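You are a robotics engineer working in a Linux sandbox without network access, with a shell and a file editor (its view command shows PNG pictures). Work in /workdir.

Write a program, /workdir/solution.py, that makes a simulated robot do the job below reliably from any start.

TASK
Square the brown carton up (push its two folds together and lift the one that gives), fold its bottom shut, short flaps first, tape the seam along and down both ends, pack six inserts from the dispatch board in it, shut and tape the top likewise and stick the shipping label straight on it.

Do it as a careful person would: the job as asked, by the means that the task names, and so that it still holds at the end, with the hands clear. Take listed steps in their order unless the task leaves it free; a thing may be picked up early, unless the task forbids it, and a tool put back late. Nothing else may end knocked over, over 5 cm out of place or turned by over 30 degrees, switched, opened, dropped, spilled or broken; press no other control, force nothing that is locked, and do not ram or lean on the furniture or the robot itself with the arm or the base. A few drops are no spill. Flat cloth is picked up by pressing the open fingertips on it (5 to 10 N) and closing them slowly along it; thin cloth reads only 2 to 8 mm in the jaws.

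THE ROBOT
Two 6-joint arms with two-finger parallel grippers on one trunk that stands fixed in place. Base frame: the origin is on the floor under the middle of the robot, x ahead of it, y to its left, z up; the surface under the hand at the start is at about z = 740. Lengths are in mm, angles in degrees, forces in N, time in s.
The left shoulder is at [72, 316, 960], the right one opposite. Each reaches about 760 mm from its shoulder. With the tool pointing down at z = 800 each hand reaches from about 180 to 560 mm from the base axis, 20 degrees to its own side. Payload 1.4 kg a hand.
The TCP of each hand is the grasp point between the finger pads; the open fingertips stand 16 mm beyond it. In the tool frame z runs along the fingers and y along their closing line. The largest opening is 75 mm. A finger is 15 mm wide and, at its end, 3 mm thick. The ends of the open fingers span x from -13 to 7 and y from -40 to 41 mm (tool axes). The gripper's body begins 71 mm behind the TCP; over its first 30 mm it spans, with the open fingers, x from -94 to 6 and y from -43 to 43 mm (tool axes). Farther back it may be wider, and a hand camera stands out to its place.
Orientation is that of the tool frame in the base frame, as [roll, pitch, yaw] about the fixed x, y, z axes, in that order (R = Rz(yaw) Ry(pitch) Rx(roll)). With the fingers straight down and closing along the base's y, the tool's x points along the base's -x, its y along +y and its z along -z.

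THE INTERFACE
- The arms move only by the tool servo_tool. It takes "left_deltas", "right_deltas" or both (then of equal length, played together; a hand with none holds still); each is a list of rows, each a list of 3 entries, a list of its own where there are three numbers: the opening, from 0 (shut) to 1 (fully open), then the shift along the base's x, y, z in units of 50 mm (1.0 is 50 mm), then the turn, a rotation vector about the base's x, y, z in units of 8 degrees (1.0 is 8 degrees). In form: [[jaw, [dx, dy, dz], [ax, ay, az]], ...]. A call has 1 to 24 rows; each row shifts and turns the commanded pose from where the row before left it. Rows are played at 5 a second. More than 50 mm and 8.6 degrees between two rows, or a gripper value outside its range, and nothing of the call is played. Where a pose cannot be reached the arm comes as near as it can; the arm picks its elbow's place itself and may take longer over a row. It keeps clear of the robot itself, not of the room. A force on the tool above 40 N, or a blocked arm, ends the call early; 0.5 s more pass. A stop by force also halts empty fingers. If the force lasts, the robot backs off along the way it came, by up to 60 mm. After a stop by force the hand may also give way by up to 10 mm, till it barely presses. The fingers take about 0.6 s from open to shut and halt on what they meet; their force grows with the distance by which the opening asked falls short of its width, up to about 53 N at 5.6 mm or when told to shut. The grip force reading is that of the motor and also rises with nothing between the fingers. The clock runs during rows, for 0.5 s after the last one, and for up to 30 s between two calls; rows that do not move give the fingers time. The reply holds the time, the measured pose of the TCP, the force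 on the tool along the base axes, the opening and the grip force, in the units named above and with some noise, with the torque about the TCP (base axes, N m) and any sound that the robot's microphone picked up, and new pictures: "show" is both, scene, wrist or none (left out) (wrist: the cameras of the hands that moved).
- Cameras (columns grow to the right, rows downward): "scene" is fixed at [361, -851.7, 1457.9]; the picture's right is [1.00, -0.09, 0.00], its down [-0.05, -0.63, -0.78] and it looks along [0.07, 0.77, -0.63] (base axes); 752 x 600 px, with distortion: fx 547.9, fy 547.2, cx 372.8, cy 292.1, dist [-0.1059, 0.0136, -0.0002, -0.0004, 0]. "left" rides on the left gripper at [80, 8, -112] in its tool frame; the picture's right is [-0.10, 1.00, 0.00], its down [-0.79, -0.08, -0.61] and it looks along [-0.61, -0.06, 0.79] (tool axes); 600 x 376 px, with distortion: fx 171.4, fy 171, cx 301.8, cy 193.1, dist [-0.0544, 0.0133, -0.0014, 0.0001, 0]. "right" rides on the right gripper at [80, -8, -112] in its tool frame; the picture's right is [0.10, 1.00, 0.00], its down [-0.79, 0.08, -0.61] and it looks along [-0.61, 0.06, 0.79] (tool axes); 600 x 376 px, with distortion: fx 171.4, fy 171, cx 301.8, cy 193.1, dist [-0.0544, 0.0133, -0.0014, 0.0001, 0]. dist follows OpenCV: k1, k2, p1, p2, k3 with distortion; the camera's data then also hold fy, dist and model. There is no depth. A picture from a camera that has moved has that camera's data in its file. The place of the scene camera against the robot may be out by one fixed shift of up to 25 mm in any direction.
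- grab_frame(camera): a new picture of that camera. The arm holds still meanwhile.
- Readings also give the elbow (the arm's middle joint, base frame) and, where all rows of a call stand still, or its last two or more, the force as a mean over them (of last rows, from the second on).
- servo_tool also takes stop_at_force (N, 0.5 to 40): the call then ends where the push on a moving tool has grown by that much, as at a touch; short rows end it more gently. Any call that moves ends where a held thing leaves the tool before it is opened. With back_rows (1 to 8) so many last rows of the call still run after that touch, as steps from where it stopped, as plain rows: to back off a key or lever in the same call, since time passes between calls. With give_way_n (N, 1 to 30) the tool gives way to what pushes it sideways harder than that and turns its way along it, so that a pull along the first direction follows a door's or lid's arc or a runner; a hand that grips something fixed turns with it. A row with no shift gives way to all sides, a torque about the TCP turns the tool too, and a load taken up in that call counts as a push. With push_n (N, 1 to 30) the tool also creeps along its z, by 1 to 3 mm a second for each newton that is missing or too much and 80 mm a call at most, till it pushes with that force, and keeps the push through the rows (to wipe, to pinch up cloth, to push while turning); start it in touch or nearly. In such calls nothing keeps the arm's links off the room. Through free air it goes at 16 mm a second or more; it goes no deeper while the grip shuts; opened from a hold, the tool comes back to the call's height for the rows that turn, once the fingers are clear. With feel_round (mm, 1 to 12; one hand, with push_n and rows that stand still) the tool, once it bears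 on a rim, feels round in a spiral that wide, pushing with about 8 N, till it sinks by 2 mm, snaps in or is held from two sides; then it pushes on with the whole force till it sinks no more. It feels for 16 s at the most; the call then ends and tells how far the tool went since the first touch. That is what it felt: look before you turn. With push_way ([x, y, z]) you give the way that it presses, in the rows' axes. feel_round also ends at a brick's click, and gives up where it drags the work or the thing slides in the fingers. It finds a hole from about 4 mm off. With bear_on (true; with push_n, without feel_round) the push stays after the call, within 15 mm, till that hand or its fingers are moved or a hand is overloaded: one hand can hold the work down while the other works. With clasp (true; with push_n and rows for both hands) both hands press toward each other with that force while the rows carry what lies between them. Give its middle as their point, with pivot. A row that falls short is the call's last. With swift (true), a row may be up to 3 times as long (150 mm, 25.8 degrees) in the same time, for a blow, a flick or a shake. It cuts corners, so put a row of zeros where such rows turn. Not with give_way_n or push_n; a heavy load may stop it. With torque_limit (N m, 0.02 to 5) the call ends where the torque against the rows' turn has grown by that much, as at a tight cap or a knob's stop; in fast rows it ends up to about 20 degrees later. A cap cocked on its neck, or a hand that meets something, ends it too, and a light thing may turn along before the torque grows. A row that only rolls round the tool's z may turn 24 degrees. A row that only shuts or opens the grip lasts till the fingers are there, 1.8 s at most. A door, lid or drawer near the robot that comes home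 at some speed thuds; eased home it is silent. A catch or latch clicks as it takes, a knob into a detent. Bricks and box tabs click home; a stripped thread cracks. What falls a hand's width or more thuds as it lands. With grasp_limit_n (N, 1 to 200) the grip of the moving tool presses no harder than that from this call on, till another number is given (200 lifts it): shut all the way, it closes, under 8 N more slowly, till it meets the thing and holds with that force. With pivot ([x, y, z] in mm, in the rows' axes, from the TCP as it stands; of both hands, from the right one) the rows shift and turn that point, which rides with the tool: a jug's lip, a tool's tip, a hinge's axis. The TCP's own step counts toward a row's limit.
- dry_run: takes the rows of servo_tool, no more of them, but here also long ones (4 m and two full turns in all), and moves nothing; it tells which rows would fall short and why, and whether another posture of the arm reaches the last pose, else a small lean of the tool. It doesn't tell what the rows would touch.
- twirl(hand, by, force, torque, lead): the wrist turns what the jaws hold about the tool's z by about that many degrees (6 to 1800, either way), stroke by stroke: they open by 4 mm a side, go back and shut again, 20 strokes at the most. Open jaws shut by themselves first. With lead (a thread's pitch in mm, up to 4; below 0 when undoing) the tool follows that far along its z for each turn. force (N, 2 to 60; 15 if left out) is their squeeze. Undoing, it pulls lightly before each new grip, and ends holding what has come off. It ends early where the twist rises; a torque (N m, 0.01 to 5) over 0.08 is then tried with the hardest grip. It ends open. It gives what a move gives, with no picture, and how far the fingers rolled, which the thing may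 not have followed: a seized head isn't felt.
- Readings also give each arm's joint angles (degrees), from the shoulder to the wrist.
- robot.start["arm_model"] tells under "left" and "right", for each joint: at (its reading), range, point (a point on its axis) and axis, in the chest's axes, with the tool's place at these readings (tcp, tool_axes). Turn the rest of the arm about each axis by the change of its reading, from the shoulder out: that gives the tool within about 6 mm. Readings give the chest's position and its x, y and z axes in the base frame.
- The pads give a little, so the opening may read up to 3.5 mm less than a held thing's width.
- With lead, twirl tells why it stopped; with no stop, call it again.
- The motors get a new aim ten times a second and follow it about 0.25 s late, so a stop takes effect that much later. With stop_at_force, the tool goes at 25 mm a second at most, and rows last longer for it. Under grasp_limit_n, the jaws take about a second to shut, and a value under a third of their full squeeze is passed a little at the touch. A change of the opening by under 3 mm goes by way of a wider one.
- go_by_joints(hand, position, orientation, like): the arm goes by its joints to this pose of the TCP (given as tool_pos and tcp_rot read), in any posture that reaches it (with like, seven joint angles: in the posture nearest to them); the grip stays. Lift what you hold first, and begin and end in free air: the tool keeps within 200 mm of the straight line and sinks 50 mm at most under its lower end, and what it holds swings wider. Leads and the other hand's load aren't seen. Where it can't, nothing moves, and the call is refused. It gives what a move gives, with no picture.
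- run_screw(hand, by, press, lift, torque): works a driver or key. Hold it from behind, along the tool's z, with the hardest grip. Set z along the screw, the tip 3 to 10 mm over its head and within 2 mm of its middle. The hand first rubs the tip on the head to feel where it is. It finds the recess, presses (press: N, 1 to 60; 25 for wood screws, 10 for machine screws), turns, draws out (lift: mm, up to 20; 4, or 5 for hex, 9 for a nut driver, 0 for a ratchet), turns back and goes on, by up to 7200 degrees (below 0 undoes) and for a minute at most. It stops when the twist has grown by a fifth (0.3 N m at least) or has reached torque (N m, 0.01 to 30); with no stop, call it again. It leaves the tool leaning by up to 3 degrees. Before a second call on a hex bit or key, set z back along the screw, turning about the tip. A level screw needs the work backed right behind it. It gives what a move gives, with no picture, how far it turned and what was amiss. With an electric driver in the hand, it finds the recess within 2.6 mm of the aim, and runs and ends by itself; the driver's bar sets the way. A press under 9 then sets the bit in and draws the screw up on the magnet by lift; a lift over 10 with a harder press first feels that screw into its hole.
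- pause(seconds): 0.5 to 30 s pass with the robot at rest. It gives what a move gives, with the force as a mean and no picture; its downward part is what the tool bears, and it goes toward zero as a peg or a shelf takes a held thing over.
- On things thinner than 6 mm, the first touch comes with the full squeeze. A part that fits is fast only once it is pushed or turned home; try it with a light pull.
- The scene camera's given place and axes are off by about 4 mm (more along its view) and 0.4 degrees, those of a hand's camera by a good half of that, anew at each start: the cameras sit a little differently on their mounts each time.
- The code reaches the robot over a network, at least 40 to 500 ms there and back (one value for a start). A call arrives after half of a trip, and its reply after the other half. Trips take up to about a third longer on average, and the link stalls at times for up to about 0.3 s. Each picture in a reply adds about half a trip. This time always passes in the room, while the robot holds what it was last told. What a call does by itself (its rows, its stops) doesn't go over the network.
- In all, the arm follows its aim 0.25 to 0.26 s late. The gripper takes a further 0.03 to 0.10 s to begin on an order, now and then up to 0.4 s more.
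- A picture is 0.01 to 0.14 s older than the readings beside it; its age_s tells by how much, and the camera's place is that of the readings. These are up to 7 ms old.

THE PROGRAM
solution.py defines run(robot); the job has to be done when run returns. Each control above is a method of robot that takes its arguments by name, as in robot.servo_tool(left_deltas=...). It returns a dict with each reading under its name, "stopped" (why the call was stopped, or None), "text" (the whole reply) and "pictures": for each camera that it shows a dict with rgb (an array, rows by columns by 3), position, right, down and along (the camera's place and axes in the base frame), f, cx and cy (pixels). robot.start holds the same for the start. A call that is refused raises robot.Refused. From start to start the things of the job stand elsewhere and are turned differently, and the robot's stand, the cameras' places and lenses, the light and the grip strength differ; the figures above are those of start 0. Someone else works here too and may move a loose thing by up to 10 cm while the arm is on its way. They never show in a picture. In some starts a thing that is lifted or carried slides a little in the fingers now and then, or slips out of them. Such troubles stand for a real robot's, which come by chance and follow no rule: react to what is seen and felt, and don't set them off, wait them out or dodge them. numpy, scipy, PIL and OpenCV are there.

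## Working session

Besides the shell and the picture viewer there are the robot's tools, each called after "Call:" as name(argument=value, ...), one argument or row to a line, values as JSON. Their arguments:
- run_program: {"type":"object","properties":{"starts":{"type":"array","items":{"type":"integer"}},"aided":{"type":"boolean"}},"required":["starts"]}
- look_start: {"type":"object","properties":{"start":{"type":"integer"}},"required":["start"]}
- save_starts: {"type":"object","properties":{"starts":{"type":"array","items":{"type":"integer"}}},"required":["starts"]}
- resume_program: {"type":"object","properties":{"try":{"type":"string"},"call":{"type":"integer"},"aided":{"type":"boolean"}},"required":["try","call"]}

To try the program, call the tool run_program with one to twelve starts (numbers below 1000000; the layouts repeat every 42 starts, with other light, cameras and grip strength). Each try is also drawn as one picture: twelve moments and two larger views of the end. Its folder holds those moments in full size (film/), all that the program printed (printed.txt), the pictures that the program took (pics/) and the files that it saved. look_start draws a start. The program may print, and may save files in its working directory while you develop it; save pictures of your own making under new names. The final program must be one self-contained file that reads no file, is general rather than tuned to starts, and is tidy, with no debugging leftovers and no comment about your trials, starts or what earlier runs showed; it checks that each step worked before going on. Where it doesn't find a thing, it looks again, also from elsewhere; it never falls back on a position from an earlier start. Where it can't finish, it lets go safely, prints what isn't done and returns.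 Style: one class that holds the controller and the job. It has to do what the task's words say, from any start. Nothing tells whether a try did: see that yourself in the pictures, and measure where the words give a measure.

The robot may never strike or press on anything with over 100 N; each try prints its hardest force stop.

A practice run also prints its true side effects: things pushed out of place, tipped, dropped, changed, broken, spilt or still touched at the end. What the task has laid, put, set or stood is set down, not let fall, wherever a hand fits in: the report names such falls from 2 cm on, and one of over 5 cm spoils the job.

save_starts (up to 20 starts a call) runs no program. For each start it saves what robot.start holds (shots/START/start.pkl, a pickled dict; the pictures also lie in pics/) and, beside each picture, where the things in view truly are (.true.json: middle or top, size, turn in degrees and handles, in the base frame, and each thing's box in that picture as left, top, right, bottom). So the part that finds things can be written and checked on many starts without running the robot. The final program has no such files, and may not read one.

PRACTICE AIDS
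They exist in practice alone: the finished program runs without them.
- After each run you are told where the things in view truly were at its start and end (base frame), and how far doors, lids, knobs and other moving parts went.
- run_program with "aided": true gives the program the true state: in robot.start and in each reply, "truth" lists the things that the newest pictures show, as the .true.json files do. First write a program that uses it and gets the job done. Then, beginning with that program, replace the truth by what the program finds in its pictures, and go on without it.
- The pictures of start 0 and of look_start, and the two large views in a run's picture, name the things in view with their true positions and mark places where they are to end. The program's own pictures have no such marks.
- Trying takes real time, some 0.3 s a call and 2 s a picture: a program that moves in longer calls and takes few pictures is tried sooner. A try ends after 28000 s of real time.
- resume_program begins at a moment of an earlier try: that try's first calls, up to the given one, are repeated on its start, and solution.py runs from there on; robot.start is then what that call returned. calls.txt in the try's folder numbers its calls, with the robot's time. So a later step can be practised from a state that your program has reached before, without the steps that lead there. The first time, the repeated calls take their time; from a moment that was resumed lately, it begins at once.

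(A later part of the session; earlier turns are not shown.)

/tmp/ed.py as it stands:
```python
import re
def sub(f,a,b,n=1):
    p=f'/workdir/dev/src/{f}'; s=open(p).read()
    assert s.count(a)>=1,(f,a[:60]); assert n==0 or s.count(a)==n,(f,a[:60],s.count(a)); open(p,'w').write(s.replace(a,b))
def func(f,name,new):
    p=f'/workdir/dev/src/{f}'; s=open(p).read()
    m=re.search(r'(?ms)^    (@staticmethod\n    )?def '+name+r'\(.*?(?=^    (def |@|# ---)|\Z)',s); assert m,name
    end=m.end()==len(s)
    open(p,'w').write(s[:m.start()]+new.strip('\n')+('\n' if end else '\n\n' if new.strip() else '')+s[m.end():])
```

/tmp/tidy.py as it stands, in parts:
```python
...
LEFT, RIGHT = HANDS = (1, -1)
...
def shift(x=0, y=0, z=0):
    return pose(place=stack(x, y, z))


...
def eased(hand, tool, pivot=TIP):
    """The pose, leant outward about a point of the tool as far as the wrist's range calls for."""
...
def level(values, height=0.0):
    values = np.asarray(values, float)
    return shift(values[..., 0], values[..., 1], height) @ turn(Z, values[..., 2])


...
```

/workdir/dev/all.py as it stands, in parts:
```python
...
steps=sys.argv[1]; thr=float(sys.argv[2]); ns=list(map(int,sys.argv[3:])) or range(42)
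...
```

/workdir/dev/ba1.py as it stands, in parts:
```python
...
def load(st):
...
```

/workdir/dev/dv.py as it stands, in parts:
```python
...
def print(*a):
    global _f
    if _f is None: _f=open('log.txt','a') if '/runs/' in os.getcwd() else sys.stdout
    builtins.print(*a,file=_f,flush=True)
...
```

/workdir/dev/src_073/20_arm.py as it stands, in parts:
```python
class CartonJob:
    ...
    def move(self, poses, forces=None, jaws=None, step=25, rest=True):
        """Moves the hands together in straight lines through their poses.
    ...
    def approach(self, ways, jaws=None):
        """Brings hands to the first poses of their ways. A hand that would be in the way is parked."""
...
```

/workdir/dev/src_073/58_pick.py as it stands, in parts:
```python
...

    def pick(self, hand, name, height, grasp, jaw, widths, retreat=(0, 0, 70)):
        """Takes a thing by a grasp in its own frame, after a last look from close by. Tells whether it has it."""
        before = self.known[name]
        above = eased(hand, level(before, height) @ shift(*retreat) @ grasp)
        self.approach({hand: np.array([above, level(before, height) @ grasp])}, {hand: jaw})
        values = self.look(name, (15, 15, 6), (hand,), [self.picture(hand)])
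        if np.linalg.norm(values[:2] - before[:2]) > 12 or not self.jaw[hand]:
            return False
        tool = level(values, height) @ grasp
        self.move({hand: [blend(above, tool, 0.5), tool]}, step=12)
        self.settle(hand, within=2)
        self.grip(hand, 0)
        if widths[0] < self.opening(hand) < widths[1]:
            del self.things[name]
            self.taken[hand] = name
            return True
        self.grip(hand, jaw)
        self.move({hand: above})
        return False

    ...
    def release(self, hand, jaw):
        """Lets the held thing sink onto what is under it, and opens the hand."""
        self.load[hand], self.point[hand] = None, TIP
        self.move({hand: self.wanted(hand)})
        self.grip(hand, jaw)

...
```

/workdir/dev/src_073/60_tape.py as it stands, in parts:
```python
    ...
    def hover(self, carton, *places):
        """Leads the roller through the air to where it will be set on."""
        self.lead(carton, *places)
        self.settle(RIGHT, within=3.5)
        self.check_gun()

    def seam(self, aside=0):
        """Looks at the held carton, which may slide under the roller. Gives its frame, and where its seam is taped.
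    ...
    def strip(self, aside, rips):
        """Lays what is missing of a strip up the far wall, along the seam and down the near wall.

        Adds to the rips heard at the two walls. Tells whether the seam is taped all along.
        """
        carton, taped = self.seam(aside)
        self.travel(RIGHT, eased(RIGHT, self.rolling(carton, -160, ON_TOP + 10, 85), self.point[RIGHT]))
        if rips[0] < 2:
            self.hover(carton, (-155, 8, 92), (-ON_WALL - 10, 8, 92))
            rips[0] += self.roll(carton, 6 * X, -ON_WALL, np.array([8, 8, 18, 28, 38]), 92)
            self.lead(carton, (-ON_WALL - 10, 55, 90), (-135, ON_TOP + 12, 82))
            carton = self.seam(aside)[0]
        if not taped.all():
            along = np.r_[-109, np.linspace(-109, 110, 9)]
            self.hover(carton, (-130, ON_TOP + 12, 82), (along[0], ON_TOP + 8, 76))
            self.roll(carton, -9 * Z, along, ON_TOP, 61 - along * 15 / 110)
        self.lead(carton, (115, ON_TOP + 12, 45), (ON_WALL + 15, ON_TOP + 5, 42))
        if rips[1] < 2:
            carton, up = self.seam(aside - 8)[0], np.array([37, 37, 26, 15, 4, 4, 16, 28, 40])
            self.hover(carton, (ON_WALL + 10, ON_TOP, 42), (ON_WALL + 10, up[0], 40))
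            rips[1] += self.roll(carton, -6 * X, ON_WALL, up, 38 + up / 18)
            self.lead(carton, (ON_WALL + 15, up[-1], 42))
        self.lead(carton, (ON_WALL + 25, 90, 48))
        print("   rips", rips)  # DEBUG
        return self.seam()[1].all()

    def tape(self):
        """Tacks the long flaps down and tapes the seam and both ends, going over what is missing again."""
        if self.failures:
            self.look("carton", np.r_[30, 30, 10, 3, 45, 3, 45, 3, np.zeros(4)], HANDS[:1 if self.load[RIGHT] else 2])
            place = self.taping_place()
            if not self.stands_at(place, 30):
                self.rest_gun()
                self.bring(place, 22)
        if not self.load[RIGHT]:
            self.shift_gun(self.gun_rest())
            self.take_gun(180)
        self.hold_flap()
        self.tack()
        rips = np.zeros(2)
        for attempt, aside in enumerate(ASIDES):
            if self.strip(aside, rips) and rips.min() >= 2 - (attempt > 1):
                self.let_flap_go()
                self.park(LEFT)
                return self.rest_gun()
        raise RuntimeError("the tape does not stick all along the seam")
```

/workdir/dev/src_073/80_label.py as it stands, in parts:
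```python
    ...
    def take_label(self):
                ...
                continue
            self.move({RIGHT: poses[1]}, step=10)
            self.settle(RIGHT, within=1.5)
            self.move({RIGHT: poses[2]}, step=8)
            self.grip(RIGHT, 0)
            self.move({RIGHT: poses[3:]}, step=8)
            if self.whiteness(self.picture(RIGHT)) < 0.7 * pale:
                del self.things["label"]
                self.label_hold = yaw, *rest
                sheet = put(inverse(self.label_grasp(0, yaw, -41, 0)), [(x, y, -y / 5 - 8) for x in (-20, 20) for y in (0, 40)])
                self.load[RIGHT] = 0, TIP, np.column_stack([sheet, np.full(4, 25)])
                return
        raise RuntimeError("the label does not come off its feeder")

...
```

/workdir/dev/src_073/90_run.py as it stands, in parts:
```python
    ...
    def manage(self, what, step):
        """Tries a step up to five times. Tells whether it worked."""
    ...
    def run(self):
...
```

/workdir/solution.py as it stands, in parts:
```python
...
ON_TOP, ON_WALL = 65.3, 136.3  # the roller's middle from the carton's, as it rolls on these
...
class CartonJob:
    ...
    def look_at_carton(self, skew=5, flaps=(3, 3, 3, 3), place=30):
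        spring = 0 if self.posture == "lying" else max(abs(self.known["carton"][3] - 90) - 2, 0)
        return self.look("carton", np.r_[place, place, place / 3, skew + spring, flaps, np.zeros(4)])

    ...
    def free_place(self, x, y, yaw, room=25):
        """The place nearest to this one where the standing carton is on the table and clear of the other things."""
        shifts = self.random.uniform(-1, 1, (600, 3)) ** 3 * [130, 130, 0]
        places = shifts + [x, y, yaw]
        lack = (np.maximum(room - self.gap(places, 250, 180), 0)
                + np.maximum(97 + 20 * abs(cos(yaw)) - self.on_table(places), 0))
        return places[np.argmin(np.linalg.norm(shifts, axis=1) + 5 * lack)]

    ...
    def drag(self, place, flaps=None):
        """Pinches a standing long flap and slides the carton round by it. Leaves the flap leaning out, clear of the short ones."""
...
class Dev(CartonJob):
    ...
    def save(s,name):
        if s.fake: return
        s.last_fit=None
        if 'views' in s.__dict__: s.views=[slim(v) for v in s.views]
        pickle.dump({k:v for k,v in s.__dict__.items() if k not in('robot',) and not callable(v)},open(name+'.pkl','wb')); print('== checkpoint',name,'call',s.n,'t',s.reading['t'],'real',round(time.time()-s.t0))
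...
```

View /tmp/m.png

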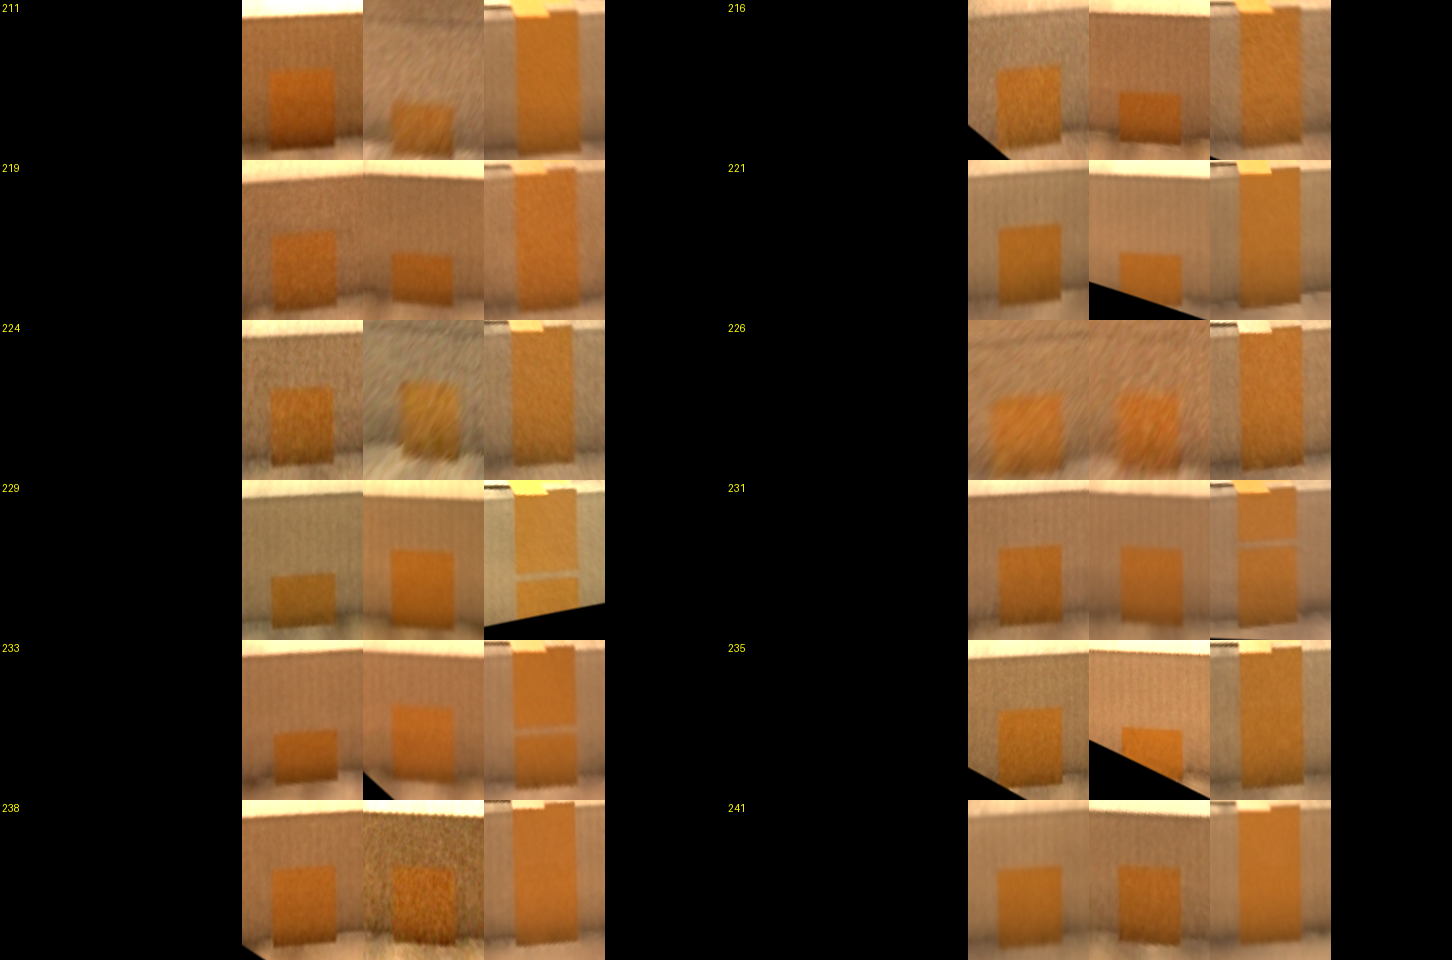

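View /workdir/runs/073_start233/film.png

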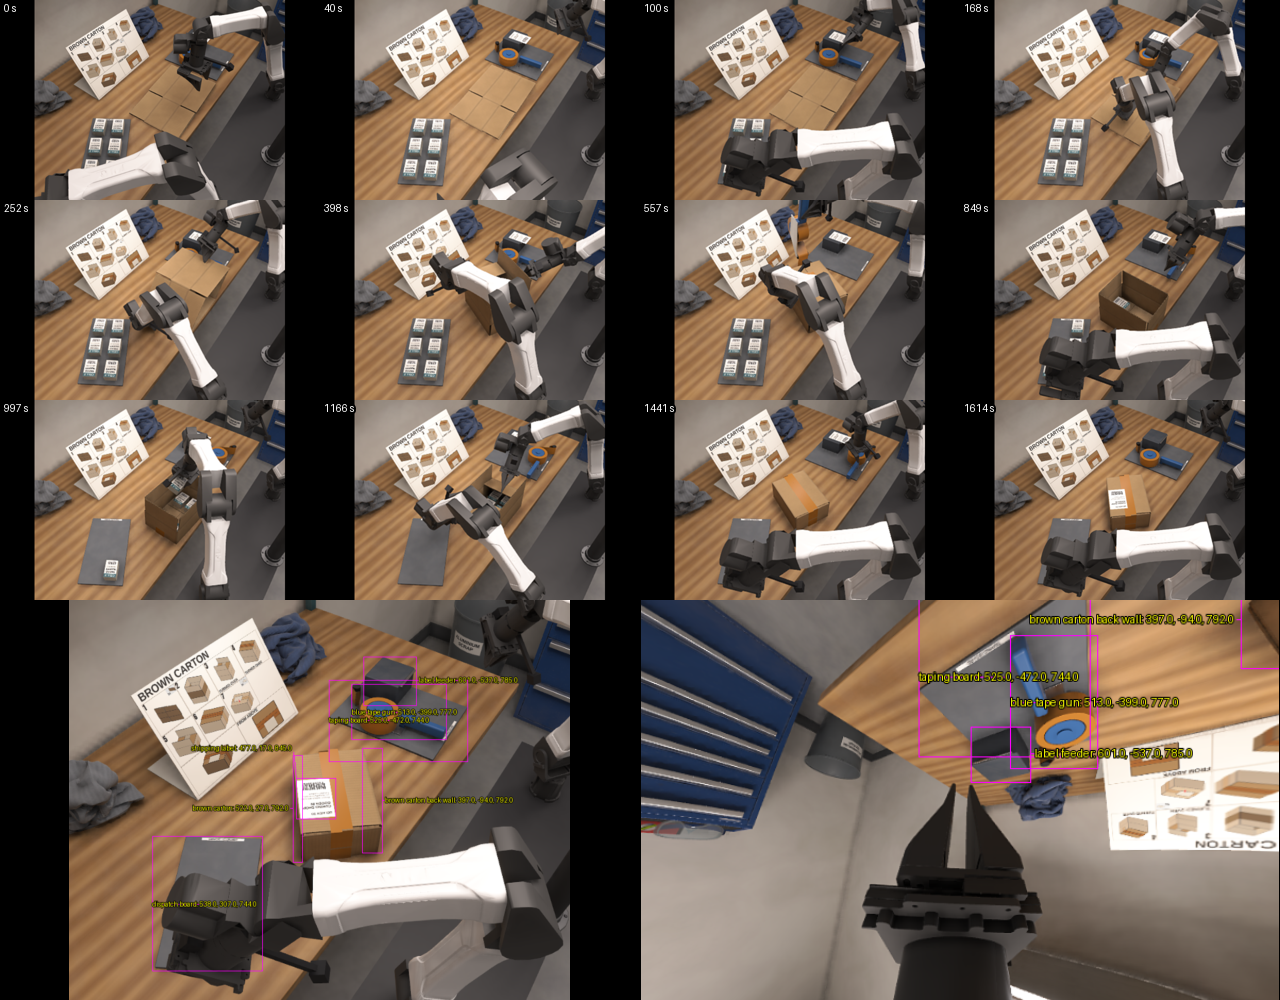

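```bash
cd /workdir; cat dev/all.py; cat dev/src/90_run.py; cat dev/names.py; grep -n "class Fake" -A70 dev/dv.py | head -130
```

```text
"""runs solution.py's steps on the fake robot in all layouts; prints the worst ratings"""
import os; os.environ["OMP_NUM_THREADS"]=os.environ["OPENBLAS_NUM_THREADS"]="1"
import sys,io; sys.path.insert(0,'/workdir'); sys.path.insert(0,'/workdir/dev')
import dv; from dv import *
from multiprocessing import Pool
steps=sys.argv[1]; thr=float(sys.argv[2]); ns=list(map(int,sys.argv[3:])) or range(42)
def one(n):
    dv._f=io.StringIO(); c=Dev(Fake(n)); c.tour(); c.survey(None); err=''
    try: exec(steps,globals(),{'c':c})
    except Exception as e: err=' !! '+str(e)+' @'+'>'.join(f'{f.name}:{f.lineno}' for f in traceback.extract_tb(e.__traceback__)[2:5])
    L=[re.sub(' +',' ',l.replace('choose','')) for l in dv._f.getvalue().split('\n') if l.startswith('   choose') and float(l.split()[-1])<thr or os.environ.get('SHOW','@') in l]
    return f'{n}: '+'; '.join(dict.fromkeys(L))+err if L or err else ''
seen={}
with Pool(2) as p:
    for r in p.imap(one,ns):
        k=r.split(":",1)[-1]; seen[k]=seen.get(k,0)+1
        if r and seen[k]<3: builtins.print(r,flush=True)
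builtins.print({k[:40]:v for k,v in seen.items() if v>2})

    # ---------------------------------------------------------------- the job

    def find_things(self):
        views = self.tour()
        self.calibrate(views)
        self.survey(views)
        self.home = self.known["gun"]

    def put_gun_back(self):
        self.rest_gun()
        if self.home is not None:
            self.shift_gun(self.home)

    def withdraw(self):
        """Takes the hands off the work. A hand keeps what it carries."""
        for hand in HANDS:
            with contextlib.suppress(RuntimeError, self.robot.Refused):
                tool = self.wanted(hand)
                if self.load[hand] and self.load[hand][0] and self.opening(hand) < 8:
                    self.lose(hand)
                if not self.load[hand] and self.opening(hand) < 8:
                    self.grip(hand, 0.4 if self.opening(hand) > 1 else 0.15)
                back = 0 if self.load[hand] else 25
                if tool[2, 3] < 1000:
                    self.move({hand: [tool, eased(hand, shift(z=50) @ tool @ shift(z=-back))]}, step=15)
        for hand in sorted(HANDS, key=lambda h: -self.tool(h)[2, 3]):
            with contextlib.suppress(RuntimeError, self.robot.Refused):
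                self.park(hand)

    def manage(self, what, step):
        """Tries a step up to five times. Tells whether it worked."""
        self.keep_off(0)
        for self.failures in range(5):
            try:
                step()
                return True
            except (RuntimeError, self.robot.Refused) as trouble:
                print(f"Trying to {what}: {trouble}.")
                self.withdraw()
        return False

    def steps(self):
        return [("find the things on the bench", self.find_things), ("square the carton up", self.square_up),
                ("stand it up", self.stand_up), ("fold its bottom shut", self.fold_shut), ("tape the bottom", self.tape),
                ("turn it over", self.turn_over), ("pack the inserts", self.pack), ("fold its top shut", self.fold_shut),
                ("tape the top", self.tape), ("put the tape gun back", self.put_gun_back),
                ("take the label", self.take_label), ("stick it on", self.stick_label), ("confirm the label", self.check_label)]

    def run(self):
        steps = self.steps()
        while steps and self.manage(*steps[0]):
            print("Done:", steps.pop(0)[0])
        if steps:
            print("Not done:", ", ".join(what for what, _ in steps))
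            self.manage("put the tape gun back", self.put_gun_back)
        self.withdraw()
import ast, sys, builtins, symtable
src=open(sys.argv[1]).read()
t=symtable.symtable(src,'x','exec')
top={s.get_name() for s in t.get_symbols() if s.is_assigned() or s.is_imported() or s.is_namespace()}|set(dir(builtins))
used=set()
def walk(t):
    for s in t.get_symbols():
        if s.is_global() and s.is_referenced():
            used.add(s.get_name())
            if s.get_name() not in top: print('undefined',s.get_name(),'in',t.get_name())
        if t.get_type()=='function' and s.is_local() and s.is_assigned() and not s.is_referenced() and s.get_name()!='_':
            kids=set()
            def k(t):
                for c in t.get_children():
                    kids.update(x.get_name() for x in c.get_symbols()); k(c)
            k(t)
            if s.get_name() not in kids: print('unused local',s.get_name(),'in',t.get_name())
    for c in t.get_children(): walk(c)
walk(t)
for s in t.get_symbols():
    if s.is_referenced(): used.add(s.get_name())
print('unused globals',[n for n in top-set(dir(builtins)) if n not in used])
tree=ast.parse(src)
defs={n.name for n in ast.walk(tree) if isinstance(n,ast.FunctionDef)}
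st={n.attr for n in ast.walk(tree) if isinstance(n,ast.Attribute) and isinstance(n.value,ast.Name) and n.value.id=='self' and isinstance(n.ctx,ast.Store)}
ld={n.attr for n in ast.walk(tree) if isinstance(n,ast.Attribute) and isinstance(n.value,ast.Name) and n.value.id=='self' and isinstance(n.ctx,ast.Load)}
print('undefined attrs',ld-st-defs)
cls=[n for n in tree.body if isinstance(n,ast.ClassDef)][0]
print('unused methods',[n.name for n in cls.body if isinstance(n,ast.FunctionDef) and n.name not in ld], 'unused attrs', st-ld)
14:class Fake:
15-    Refused=KeyError
16-    def __init__(s,n=0): s.start=pickle.load(open(f'/workdir/shots/{n}/start.pkl','rb')); s.job=None; s.rows=0; s.layout=pickle.load(open('/workdir/dev/layouts.pk','rb'))[n]
17-    def __getattr__(s,name):
18-        def f(**k):
19-            r=dict(s.start); j=s.job
20-            if name=='grab_frame': return {k:r[k] for k in('pictures','text','stopped')}
21-            s.rows+=max([len(v) for n,v in k.items() if n.endswith('deltas')]+[0]); r['t']=s.rows/5
22-            for h in HANDS:
23-                M=forward(h,j.goal[h]-j.offset[h]); r[NAME[h]+'_tool_pos']=M[:3,3]; r[NAME[h]+'_tcp_rot']=Rotation.from_matrix(M[:3,:3]).as_euler('xyz',degrees=True); r[NAME[h]+'_opening']=75*j.jaw[h]
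24-            return r
25-        return f
26-class Dev(CartonJob):
27-    def __init__(s,robot):
28-        s.n=0; s.truth={}; s.t0=time.time(); s.fake=isinstance(robot,Fake); s.fresh=set(); s.inserts_true=[]; s.gauge=np.eye(4); s.verbose=s.watch=False
29-        if s.fake: robot.job=s
30-        super().__init__(robot); s.heed(robot.start)
31-    def joints(s,h,read=None):
32-        return s.goal[h] if s.fake and h in s.goal else super().joints(h,read)
33-    def pick(s,hand,name,height,grasp,jaw,widths,*a,**k):
34-        s.width={hand:np.mean(widths)}; return super().pick(hand,name,height,grasp,jaw,widths,*a,**k)
35-    def opening(s,h):
36-        o=super().opening(h)
37-        return max(o,getattr(s,'width',{}).get(h,2)) if s.fake else o
38-    def seam(s,*a):
39-        C,r=super().seam(*a)
40-        if not s.fake and s.truth:
41-            t=s.true_roller(); 
42-            if t: print('     ',t)
43-        return C,(r if not s.fake else np.full(28,s.fake_tape>1) | (np.arange(28)<10*s.fake_tape))
44-    def roll(s,*a):
45-        r=super().roll(*a)
46-        if s.fake: s.fake_tape+=0.7; return 3
47-        return r
48-    def whiteness(s,*a):
49-        if s.fake: return s.jaw[RIGHT]
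50-        w=super().whiteness(*a); print('   pale',round(w,2)); return w
51-    def manage(s,what,step):
52-        def f():
53-            try: step()
54-            except Exception:
55-                print('FAIL',what,'>'.join(f'{f.name}:{f.lineno}' for f in traceback.extract_tb(sys.exc_info()[2])[1:6]),sys.exc_info()[1]); s.log('at'); s.scene(f'fail{s.n:04}'); raise
56-        s.save('s%02d'%s.step_no); s.step_no+=1
57-        return super().manage(what,f)
58-    def steps(s): return super().steps()[s.step_no:s.last_step]
59-    lags=(); step_no=0; last_step=None; last_fit=None
60-    def tape(s): s.fake_tape=0; super().tape()
61-    def heed(s,r):
62-        if r.get('truth'):
63-            s.fresh={t['name'] for t in r['truth']}
64-            for t in r['truth']:
65-                if t['name']!='insert': s.truth[t['name']]=t
66-            s.inserts_true=[t for t in r['truth'] if t['name']=='insert']
67-    def call(s,name,**k):
68-        r=super().call(name,**k); s.n+=1; s.heed(r)
69-        if s.lags and name=='servo_tool': print(f'    [{s.n}] lag',*[(NAME[h][0],[round(np.linalg.norm(x)) for x in twist(s.read_pose(h),s.command[h])],(solve(h,s.command[h])-solve(h,s.read_pose(h))).round(),round(np.linalg.norm(r[NAME[h]+'_ft_force']))) for h in HANDS if NAME[h]+'_deltas' in k and h in s.lags])
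70-        elif r['stopped'] and not s.fake: print(f'    [{s.n}] lag',*[(NAME[h][0],[round(np.linalg.norm(x)) for x in twist(s.read_pose(h),s.command[h])],solve(h,s.read_pose(h)).round(),(solve(h,s.command[h])-solve(h,s.read_pose(h))).round(),len(k[NAME[h]+'_deltas'])) for h in HANDS if NAME[h]+'_deltas' in k])
71-        x=[l for l in r['text'].split('\n') if l and not l.startswith(('t:','stops so far','left_','right_','chest','left joints','right joints','truth'))]
72-        if x and not s.fake and name!='grab_frame': print(f'  [{s.n}] !',str(x)[:300])
73-        return r
74-    def picture(s,h):
75-        v=super().picture(h); v['truth']=s.reading.get('truth'); v['n']=s.n; return v
76-    def check_label(s):
77-        if not s.fake: super().check_label()
78-    def tour(s):
79-        if not s.fake: return super().tour()
80-        for h in HANDS: s.goal[h]=np.array([-35.0,-15,115,45,90,0]); s.command[h]=forward(h,s.goal[h])
81-        s.call('pause')
82-    def calibrate(s,V):
83-        if not s.fake: super().calibrate(V); print('offsets',s.offset)
84-    def survey(s,V):
```

```bash
cd /workdir; cat > /tmp/e1.py <<'EOF'
import sys; sys.path.insert(0,'/tmp')
from ed import *
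import inspect; print(inspect.getsource(sub))
EOF
python3 /tmp/e1.py; grep -n "self.held, self.taken" dev/src/*.py; grep -n "self.taken\[hand\] = name" dev/src/*.py
```

```text
def sub(f,a,b,n=1):
    p=f'/workdir/dev/src/{f}'; s=open(p).read()
    assert s.count(a)>=1,(f,a[:60]); assert n==0 or s.count(a)==n,(f,a[:60],s.count(a)); open(p,'w').write(s.replace(a,b))

dev/src/20_arm.py:14:        self.held, self.taken = {}, {}  # the frame of a held thing in the tool's, and its name
dev/src/58_pick.py:18:            self.taken[hand] = name
```

```bash
cd /workdir; cat > /tmp/e1.py <<'EOF'
import sys; sys.path.insert(0,'/tmp')
from ed import *
sub('20_arm.py','''        self.held, self.taken = {}, {}  # the frame of a held thing in the tool's, and its name
''','''        self.held, self.taken = {}, {}  # the frame of a held thing in the tool's, and its name
        self.source = {}  # the pose and jaw with which a hand came to its thing
''')
sub('58_pick.py','''            self.taken[hand] = name
''','''            self.taken[hand], self.source[hand] = name, (tool, jaw)
''')
sub('80_label.py','''                self.label_hold = yaw, *rest
''','''                self.label_hold, self.source[RIGHT] = (yaw, *rest), (poses[2], 0.55)
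''')
sub('90_run.py','''    def withdraw(self):
''','''    def empty_hands(self):
        """Sets what the hands still hold down where it was taken."""
        for hand in HANDS:
            if self.load[hand]:
                tool, jaw = self.source[hand]
                above = eased(hand, shift(z=70) @ tool)
                self.approach({hand: np.array([above, tool])})
                self.move({hand: shift(z=2) @ tool}, step=10)
                self.release(hand, jaw)
                self.move({hand: tool @ shift(z=-35)}, step=15)

    def withdraw(self):
''')
sub('90_run.py','''            self.manage("put the tape gun back", self.put_gun_back)
        self.withdraw()''','''            self.manage("put the tape gun back", self.put_gun_back)
            self.manage("let go", self.empty_hands)
        self.withdraw()''')
sub('90_run.py','''            except (RuntimeError, self.robot.Refused) as trouble:''','''            except (RuntimeError, ValueError, self.robot.Refused) as trouble:''')
sub('58_pick.py','''widths, retreat=(0, 0, 70)):''','''widths):''')
sub('58_pick.py','''level(before, height) @ shift(*retreat) @ grasp)''','''level(before, height + 70) @ grasp)''')
EOF
python3 /tmp/e1.py; grep -n "retreat" dev/src/*.py; bash dev/build
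cat > /tmp/f1.txt <<'EOF'
def bad(*a): raise RuntimeError("forced")
c.lay_insert=bad
c.run()
assert not c.load[LEFT] and not c.load[RIGHT], "held"
EOF
cat > /tmp/f2.txt <<'EOF'
def bad(*a): raise RuntimeError("forced")
c.stick_label=bad
c.run()
assert not c.load[LEFT] and not c.load[RIGHT], "held"
EOF
(SHOW="Trying to let" timeout 250 python3 dev/all.py "$(cat /tmp/f1.txt)" -9 0 5 > /tmp/o1.txt 2>&1 &  SHOW="Trying to" timeout 250 python3 dev/all.py "$(cat /tmp/f2.txt)" -9 2 12 > /tmp/o2.txt 2>&1; wait); cat /tmp/o1.txt /tmp/o2.txt
```

```text
{}
2: Trying to stick it on: forced.
12: Trying to stick it on: forced.
{}
```

```bash
cd /workdir; for s in 211 216 219 221 224 226 229 231 233 235 238 241; do echo "$s: $(grep -h '   rips' runs/073_start$s/log.txt | tr -s ' ' | tr '\n' ';')"; done; grep -n "rip\|red \|glance\|checkpoint\|in hand" runs/073_start211/log.txt | sed -n 1,70p | cut -c1-220
```

```text
211:  rips [2. 5.]; rips [2. 5.]; rips [3. 5.];
216:  rips [2. 4.]; rips [3. 5.];
219:  rips [2. 3.]; rips [3. 5.]; rips [3. 5.];
221:  rips [2. 5.]; rips [3. 5.];
224:  rips [2. 4.]; rips [3. 5.];
226:  rips [3. 5.]; rips [3. 4.];
229:  rips [3. 2.]; rips [2. 2.];
231:  rips [3. 3.]; rips [2. 2.];
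233:  rips [2. 0.]; rips [2. 1.]; rips [2. 1.]; rips [2. 0.]; rips [2. 5.];
235:  rips [2. 4.]; rips [2. 4.];
238:  rips [3. 4.]; rips [1. 3.]; rips [4. 3.];
241:  rips [3. 4.]; rips [3. 5.];
1:== checkpoint s00 call 0 t 0.0 real 0
17:== checkpoint s01 call 56 t 120.1 real 209
38:== checkpoint s02 call 109 t 258.8 real 407
46:== checkpoint s03 call 127 t 297.9 real 464
113:== checkpoint s04 call 256 t 539.8 real 839
119:   in hand [1.8 1.9 0. ] 0.62 [1.8 0.  1.9]
123:   glance [427.5 -49.  154.9  89.2  45.4 105.   90.   88.    0.    0.    0.    0. ] 0.34
124:   red ............................ [ 1  1  1  2  2  2  2  2  2  2 27 28 27 25 24 25 27 28 29  2  2  2  2  2  2  3  3  2]
125:   in hand [-0.1 -1.1 -1.2] 0.53 [-0.9  0.   3.1]
126:  [296] ! ['heard: rip']
127:  [297] ! ['heard: rip']
128:  [298] ! ['heard: rip']
129:  [300] ! ['heard: rip']
131:   glance [417.2 -50.4 154.5  87.2  94.5  90.   90.   90.    0.    0.    0.    0. ] 0.36
132:   red ......#############......... [5 4 4 5 5 1 0 0 0 0 0 0 0 0 0 0 0 0 3 5 5 5 5 5 5 5 5 5]
133:   glance [425.4 -54.2 154.7  89.2  90.   90.   90.   90.    0.    0.    0.    0. ] 0.39
134:   red .......#############........ [4 5 4 5 5 4 2 0 0 0 0 0 0 0 0 0 0 0 0 3 6 5 5 5 6 5 6 6]
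135:   in hand [-0.1 -1.8 -1.8] 0.6 [-1.4  0.   4.3]
136:  [312] ! ['heard: rip']
137:  [316] ! ['heard: rip']
138:   glance [417.2 -50.5 154.5  87.9  90.   90.   90.   90.    0.    0.    0.    0. ] 0.38
139:   red ......#############......... [4 4 5 5 6 1 0 0 0 0 0 0 0 0 0 0 0 0 3 5 6 6 6 6 6 6 6 6]
140:   in hand [ 3.2 -1.6 -0.8] 0.54 [2.6 0.  1. ]
141:  [326] ! ['heard: rip']
142:  [328] ! ['heard: rip']
143:  [329] ! ['heard: rip']
144:  [330] ! ['heard: rip']
145:  [332] ! ['heard: rip']
146:  [333] ! ['heard: rip']
147:  [335] ! ['heard: rip']
148:   glance [425.3 -54.2 154.6  89.8  90.   90.   90.   90.    0.    0.    0.    0. ] 0.36
149:   red ############################ [0 0 0 0 0 0 0 0 0 0 0 0 0 0 0 0 0 0 0 0 0 1 1 1 1 1 0 0]
150:   in hand [ 6.5  0.7 -1.9] 0.5 [4.9 0.  7.3]
151:  [344] ! ['heard: rip']
152:  [346] ! ['heard: rip']
153:  [348] ! ['heard: rip']
154:  [351] ! ['heard: rip']
155:  [352] ! ['heard: rip']
156:   rips [2. 5.]
157:   glance [433.5 -24.2 154.6  87.8  90.   90.   90.   90.    0.    0.    0.    0. ] 0.32
158:   red ##################........## [1 1 1 1 1 1 1 1 1 1 1 1 1 1 1 1 2 7 3 3 3 3 2 2 2 2 1 1]
159:   glance [426.7 -54.2 155.   89.7  90.   90.   90.   90.    0.    0.    0.    0. ] 0.35
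160:   red ############################ [0 0 0 0 0 0 0 0 0 0 0 0 0 0 0 0 0 0 0 0 0 1 1 1 1 1 1 0]
162:   rips [2. 5.]
163:   glance [418.6 -50.7 154.8  87.8  90.   90.   90.   90.    0.    0.    0.    0. ] 0.36
164:   red ############################ [0 0 0 0 0 0 0 0 0 0 0 0 0 0 0 0 0 0 0 0 1 1 1 1 1 0 0 0]
165:   in hand [ 0.4 -0.2  0.6] 0.61 [ 0.9  0.  -2.2]
167:== checkpoint s05 call 372 t 730.7 real 1202
180:== checkpoint s06 call 400 t 798.8 real 1299
248:== checkpoint s07 call 576 t 1093.9 real 1717
272:== checkpoint s08 call 680 t 1273.5 real 2008
275:   in hand [-2.1 -0.4  0. ] 0.52 [-2.1  0.  -0.4]
279:   glance [498.9 -26.6 156.1  93.7  44.3  88.   90.   89.7  90.   90.   90.   90. ] 0.33
280:   red ............................ [ 1  1  1  1  2  2  2  2  2  2 17  8 20 18  9  7  4  5 13  2  2  2  2  2  2  2  2  1]
281:   in hand [-0.2 -1.9 -2.2] 0.55 [-1.6  0.   5.7]
282:  [702] ! ['heard: rip']
283:  [703] ! ['heard: rip']
284:  [705] ! ['heard: rip']
286:   glance [498.7 -27.5 156.3  92.4  89.8  90.   90.   90.   90.   90.   90.   90. ] 0.34
287:   red ......##############........ [4 6 5 5 5 5 3 0 0 0 0 0 0 0 0 0 0 0 0 2 7 7 6 6 6 5 5 6]
288:   glance [491.5 -30.2 155.7  91.4  90.   90.   90.   90.   90.   90.   90.   90. ] 0.32
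289:   red .....##############......... [5 5 5 5 6 3 1 1 0 0 0 0 0 0 0 0 0 0 1 5 5 5 6 6 6 6 6 5]
290:   in hand [-0.1 -0.1 -0.6] 0.54 [-0.5  0.   1.9]
291:  [717] ! ['heard: rip']
292:  [719] ! ['heard: rip']
293:  [721] ! ['heard: rip']
294:   glance [491.3 -30.6 155.7  91.3  90.   90.   90.   90.   90.   90.   90.   90. ] 0.31
295:   red .....##############......... [6 7 6 7 7 3 0 0 0 0 0 0 0 0 0 0 0 0 1 6 6 6 6 6 6 6 6 6]
296:   in hand [ 0.3 -0.2  0.3] 0.52 [ 0.6  0.  -1.3]
297:  [731] ! ['heard: rip']
```

```bash
cd /workdir; sed -n 84,200p dev/dv.py; ls dev; cat dev/whole; ls -la runs/073_start211/pics | head -5; ls runs/073_start211/pics | wc -l
```

```text
    def survey(s,V):
        if s.fake:
            o=s.robot.layout
            for k in('leaflet','taping board','gun','label','dispatch board'): s.note(k,o[k])
            s.note('table edge',o['table']); s.note('carton',np.r_[o['carton'],2.2,np.zeros(8)])
            for k,v in zip(INSERTS,o['inserts']): s.note(k,v)
            return
        super().survey(V)
        T={}; I={}
        for v in V:
            for t in v['truth'] or []:
                T[t['name']]=t
        ks=[(a,b) for a,b in(('dispatch board','dispatch board'),('taping board','taping board'),('shipping label','label'),('blue tape gun','gun')) if a in T]
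        if len(ks)>2:
            A=np.array([T[a]['centre'][:2] for a,b in ks]); B=np.array([s.known[b][:2] for a,b in ks]); a,b=A-A.mean(0),B-B.mean(0)
            s.gauge=placed(turn(Z,np.degrees(np.arctan2((a[:,0]*b[:,1]-a[:,1]*b[:,0]).sum(),(a*b).sum()))),np.r_[A.mean(0),0],np.r_[B.mean(0),0])
            print('gauge',s.gauge[:2,3],round(heading(s.gauge[:3,0]),2),'residual',(B-put(s.gauge,np.c_[A,0*A[:,0]])[:,:2]).ravel())
    def fit(s,shape,views,guess,spread,hiding=()):
        if s.fake: return np.array(guess,float),0.6
        s.last_fit=(views,guess,spread); return super().fit(shape,views,guess,spread,hiding)
    def look(s,name,spread,*a,**k):
        g=s.known[name].copy()
        try: return super().look(name,spread,*a,**k)
        finally:
            if not s.fake and s.last_fit:
                if name=='carton': s.angles()
                pickle.dump(dict(name=name,guess=g,spread=spread,posture=s.posture,views=[slim(v) for v in s.last_fit[0]],got=s.known[name],gauge=s.gauge,things=s.things),open(f'look{s.n:04}.pk','wb')); s.last_fit=None
    def move(s,poses,*a,**k):
        super().move(poses,*a,**k)
        if s.verbose: s.log(sys._getframe(1).f_code.co_name+':'+str(sys._getframe(1).f_lineno),list(poses))
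        if s.watch and not s.fake: s.scene(f'w{s.n:04}')
    def true_roller(s):
        g=s.truth.get('blue tape gun')
        if not s.load[RIGHT] or not g or 'blue tape gun' not in s.fresh or s.load[RIGHT][0]<1: return ''
        k=s.known['carton']; t=s.true_carton(); C=carton_frame(k,s.posture); read=put(inverse(C),put(s.tool(RIGHT),s.point[RIGHT])); want=put(inverse(C),put(s.wanted(RIGHT),s.point[RIGHT]))
        if t is not None: C=carton_frame(np.r_[t[:2],k[2]+wrap(t[3]-k[2],180),90],s.posture)
        C=inverse(C)@s.gauge; c=put(C,g['centre']); v=put(C,g['handles'][0])-c; a=np.arctan2(v[2],v[0])+np.arctan2(18.5,93)
        p=c+[-141*np.cos(a)+50*np.sin(a),-141*v[1]/93,-141*np.sin(a)-50*np.cos(a)]
        return f'want{want.round()} read{read.round()} true{p.round()} a{np.degrees(a):.0f} F{(s.force[RIGHT]@carton_frame(k,s.posture)[:3,:3]).round()} o{s.opening(RIGHT):.0f}'
    def save(s,name):
        if s.fake: return
        s.last_fit=None
        if 'views' in s.__dict__: s.views=[slim(v) for v in s.views]
        pickle.dump({k:v for k,v in s.__dict__.items() if k not in('robot',) and not callable(v)},open(name+'.pkl','wb')); print('== checkpoint',name,'call',s.n,'t',s.reading['t'],'real',round(time.time()-s.t0))
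    def load_(s,run,name):
        d=pickle.load(open(f'/workdir/runs/{run}/{name}.pkl','rb'))
        for k in('t0','reading','fake','verbose','watch'): d.pop(k,0)
        s.__dict__.update(d); s.keep_off(0)
    def log(s,tag,hs=HANDS):
        o=f'[{s.n}] {tag} t={s.reading["t"]:.0f}'
        for h in hs: o+=f' | {NAME[h][0]} p{put(s.tool(h),s.point[h])} e{s.error(h)} F{s.force[h]} o{s.opening(h):.0f}'+(f' q{s.goal[h].round()}' if s.fake else '')
        print(o)
    def scene(s,name=None):
        if s.fake: return
        from PIL import Image
        r=s.call('grab_frame',camera='scene')
        if name: Image.fromarray(r['pictures']['scene']['rgb']).save(name+'_scene.png')
        s.angles()
    def shot(s,name,*hs):
        from PIL import Image
        V=[s.picture(h) for h in hs]
        if s.fake: return V
        for h,v in zip(hs,V): Image.fromarray(v['rgb']).save(f'{name}_{NAME[h]}.png')
        pickle.dump(V,open(name+'.pk','wb')); return V
    def true_carton(s):
        t={k[13:]:v for k,v in s.truth.items() if k in s.fresh and k.startswith('brown carton')}
        for a,b in(('left wall','right wall'),('','back wall')):
            if a in t and b in t:
                l,r=put(s.gauge,np.array([t[a]['centre'],t[b]['centre']],float)); break
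        else: return None
        ax=rotate(s.gauge,np.array(t[b]['axis']))
        return np.r_[(l+r)/2,heading(l-r)+(0 if a else -90) if abs(l-r)[2]<60 else heading(ax)-90]
    def angles(s):
        o=' '.join(f"{k[13:].replace(' bottom flap','B').replace(' top flap','T').replace(' wall','W').replace('front','f').replace('back','b').replace('left','l').replace('right','r')}={v['now']:.0f}" for k,v in sorted(s.truth.items()) if 'now' in v and k in s.fresh and abs(v['now'])>1.5)
        c=s.truth.get('brown carton')
        if s.true_roller(): return print(f'[{s.n}]',s.true_roller(),s.true_carton(),' '.join(x for x in o.split() if x[:2] in('fT','bT','fB','bB') and float(x.split('=')[1])>20))
        print('      true',s.true_carton(),o,'tilt',c and 'brown carton' in s.fresh and c['tilt'])
def guarded(f):
    def run(robot):
        c=Dev(robot)
        try: f(c)
        except Exception:
            print(traceback.format_exc()[-700:]); c.log('died'); c.scene('died'); c.save('died')
    return run
__pycache__
all.py
ba1.py
ba2.py
ba3.py
ba4.py
ba5.py
body.py
build
conv.py
ctl.py
dv.py
f
fake
fastik.py
geo.py
guard.py
guard_data.pk
id1.py
id2.py
job.py
kin.py
lay.py
lay2.py
layouts.pk
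lg
mklay.py
mont.py
names.py
seelook.py
sm
solution_060.py
solution_069.py
solution_073.py
src
src_060
src_065
src_068
src_069
src_073
stub_tumble.py
survey0.pk
survey1.pk
survey2.pk
survey3.pk
survey4.pk
survey5.pk
survey6.pk
t_cal.py
t_cal2.py
t_cal3.py
t_fit.py
t_leaf.py
t_mos.py
t_sur.py
views.pk
vis.py
whole
cd /workdir; bash dev/build
{ echo 'import os; os.environ["OMP_NUM_THREADS"]=os.environ["OPENBLAS_NUM_THREADS"]="1"'; cat dev/job.py; grep -Ev '^(import job|from job import|job.print=|import os;)' dev/dv.py; echo 'cv2.setNumThreads(1)'; echo '@guarded'; echo 'def run(c): c.run()'; } > solution.py
total 44324
drwxr-xr-x 2 agent agent  12288 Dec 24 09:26 .
drwxr-xr-x 4 agent agent   4096 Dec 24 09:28 ..
-rw-r--r-- 1 agent agent    275 Jan  1  1970 000_left.json
-rw-r--r-- 1 agent agent 258113 Jan  1  1970 000_left.png
292
```

```bash
cd /workdir; cp -r dev/src dev/src_073b; cat > /tmp/e2.py <<'EOF'
import sys; sys.path.insert(0,'/tmp')
from ed import *
sub('60_tape.py','''        if rips[0] < 2:
            self.hover(carton, (-155, 8, 92), (-ON_WALL - 10, 8, 92))
            rips[0] += self.roll(carton, 6 * X, -ON_WALL, np.array([8, 8, 18, 28, 38]), 92)
''','''        if rips[0] < 3:
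            self.hover(carton, (-155, -2, 92), (-ON_WALL - 10, -2, 92))
            rips[0] += self.roll(carton, 6 * X, -ON_WALL, np.array([-2, -2, 8, 18, 28, 38]), 92)
''')
sub('60_tape.py','''        if rips[1] < 2:
            carton, up = self.seam(aside - 8)[0], np.array([37, 37, 26, 15, 4, 4, 16, 28, 40])
''','''        if rips[1] < 3:
            carton, up = self.seam(aside - 8)[0], np.array([37, 37, 26, 15, 4, -5, -5, 5, 16, 28, 40])
''')
sub('60_tape.py','rips.min() >= 2 - (attempt > 1)','rips.min() >= 3 - attempt // 2')
EOF
python3 /tmp/e2.py; bash dev/whole
python3 - <<'EOF'
s=open('/workdir/solution.py').read()
s=s.replace("def run(c): c.run()",'''def run(c):
    roll=c.roll
    def r(carton,press,*places):
        n=roll(carton,press,*places); print('   roll',press,n); return n
    c.roll=r
    track=c.track
    for what,step in c.steps()[:6]:
        if not c.manage(what,step): return print('Not done',what)
    c.save('s06'); c.save('s07')
    c.drag(c.free_place(405,-5,270)); c.look_at_carton(flaps=np.full(4,8)); c.look_at_carton(flaps=np.full(4,8)); c.save('s08')''')
open('/workdir/solution.py','w').write(s)
EOF
python3 -m py_compile solution.py; timeout 200 python3 dev/all.py "c.last_step=9; c.run()" -0.3 1 9 21 23 2>&1 | cut -c1-400
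```

```text
{'': 4}
```

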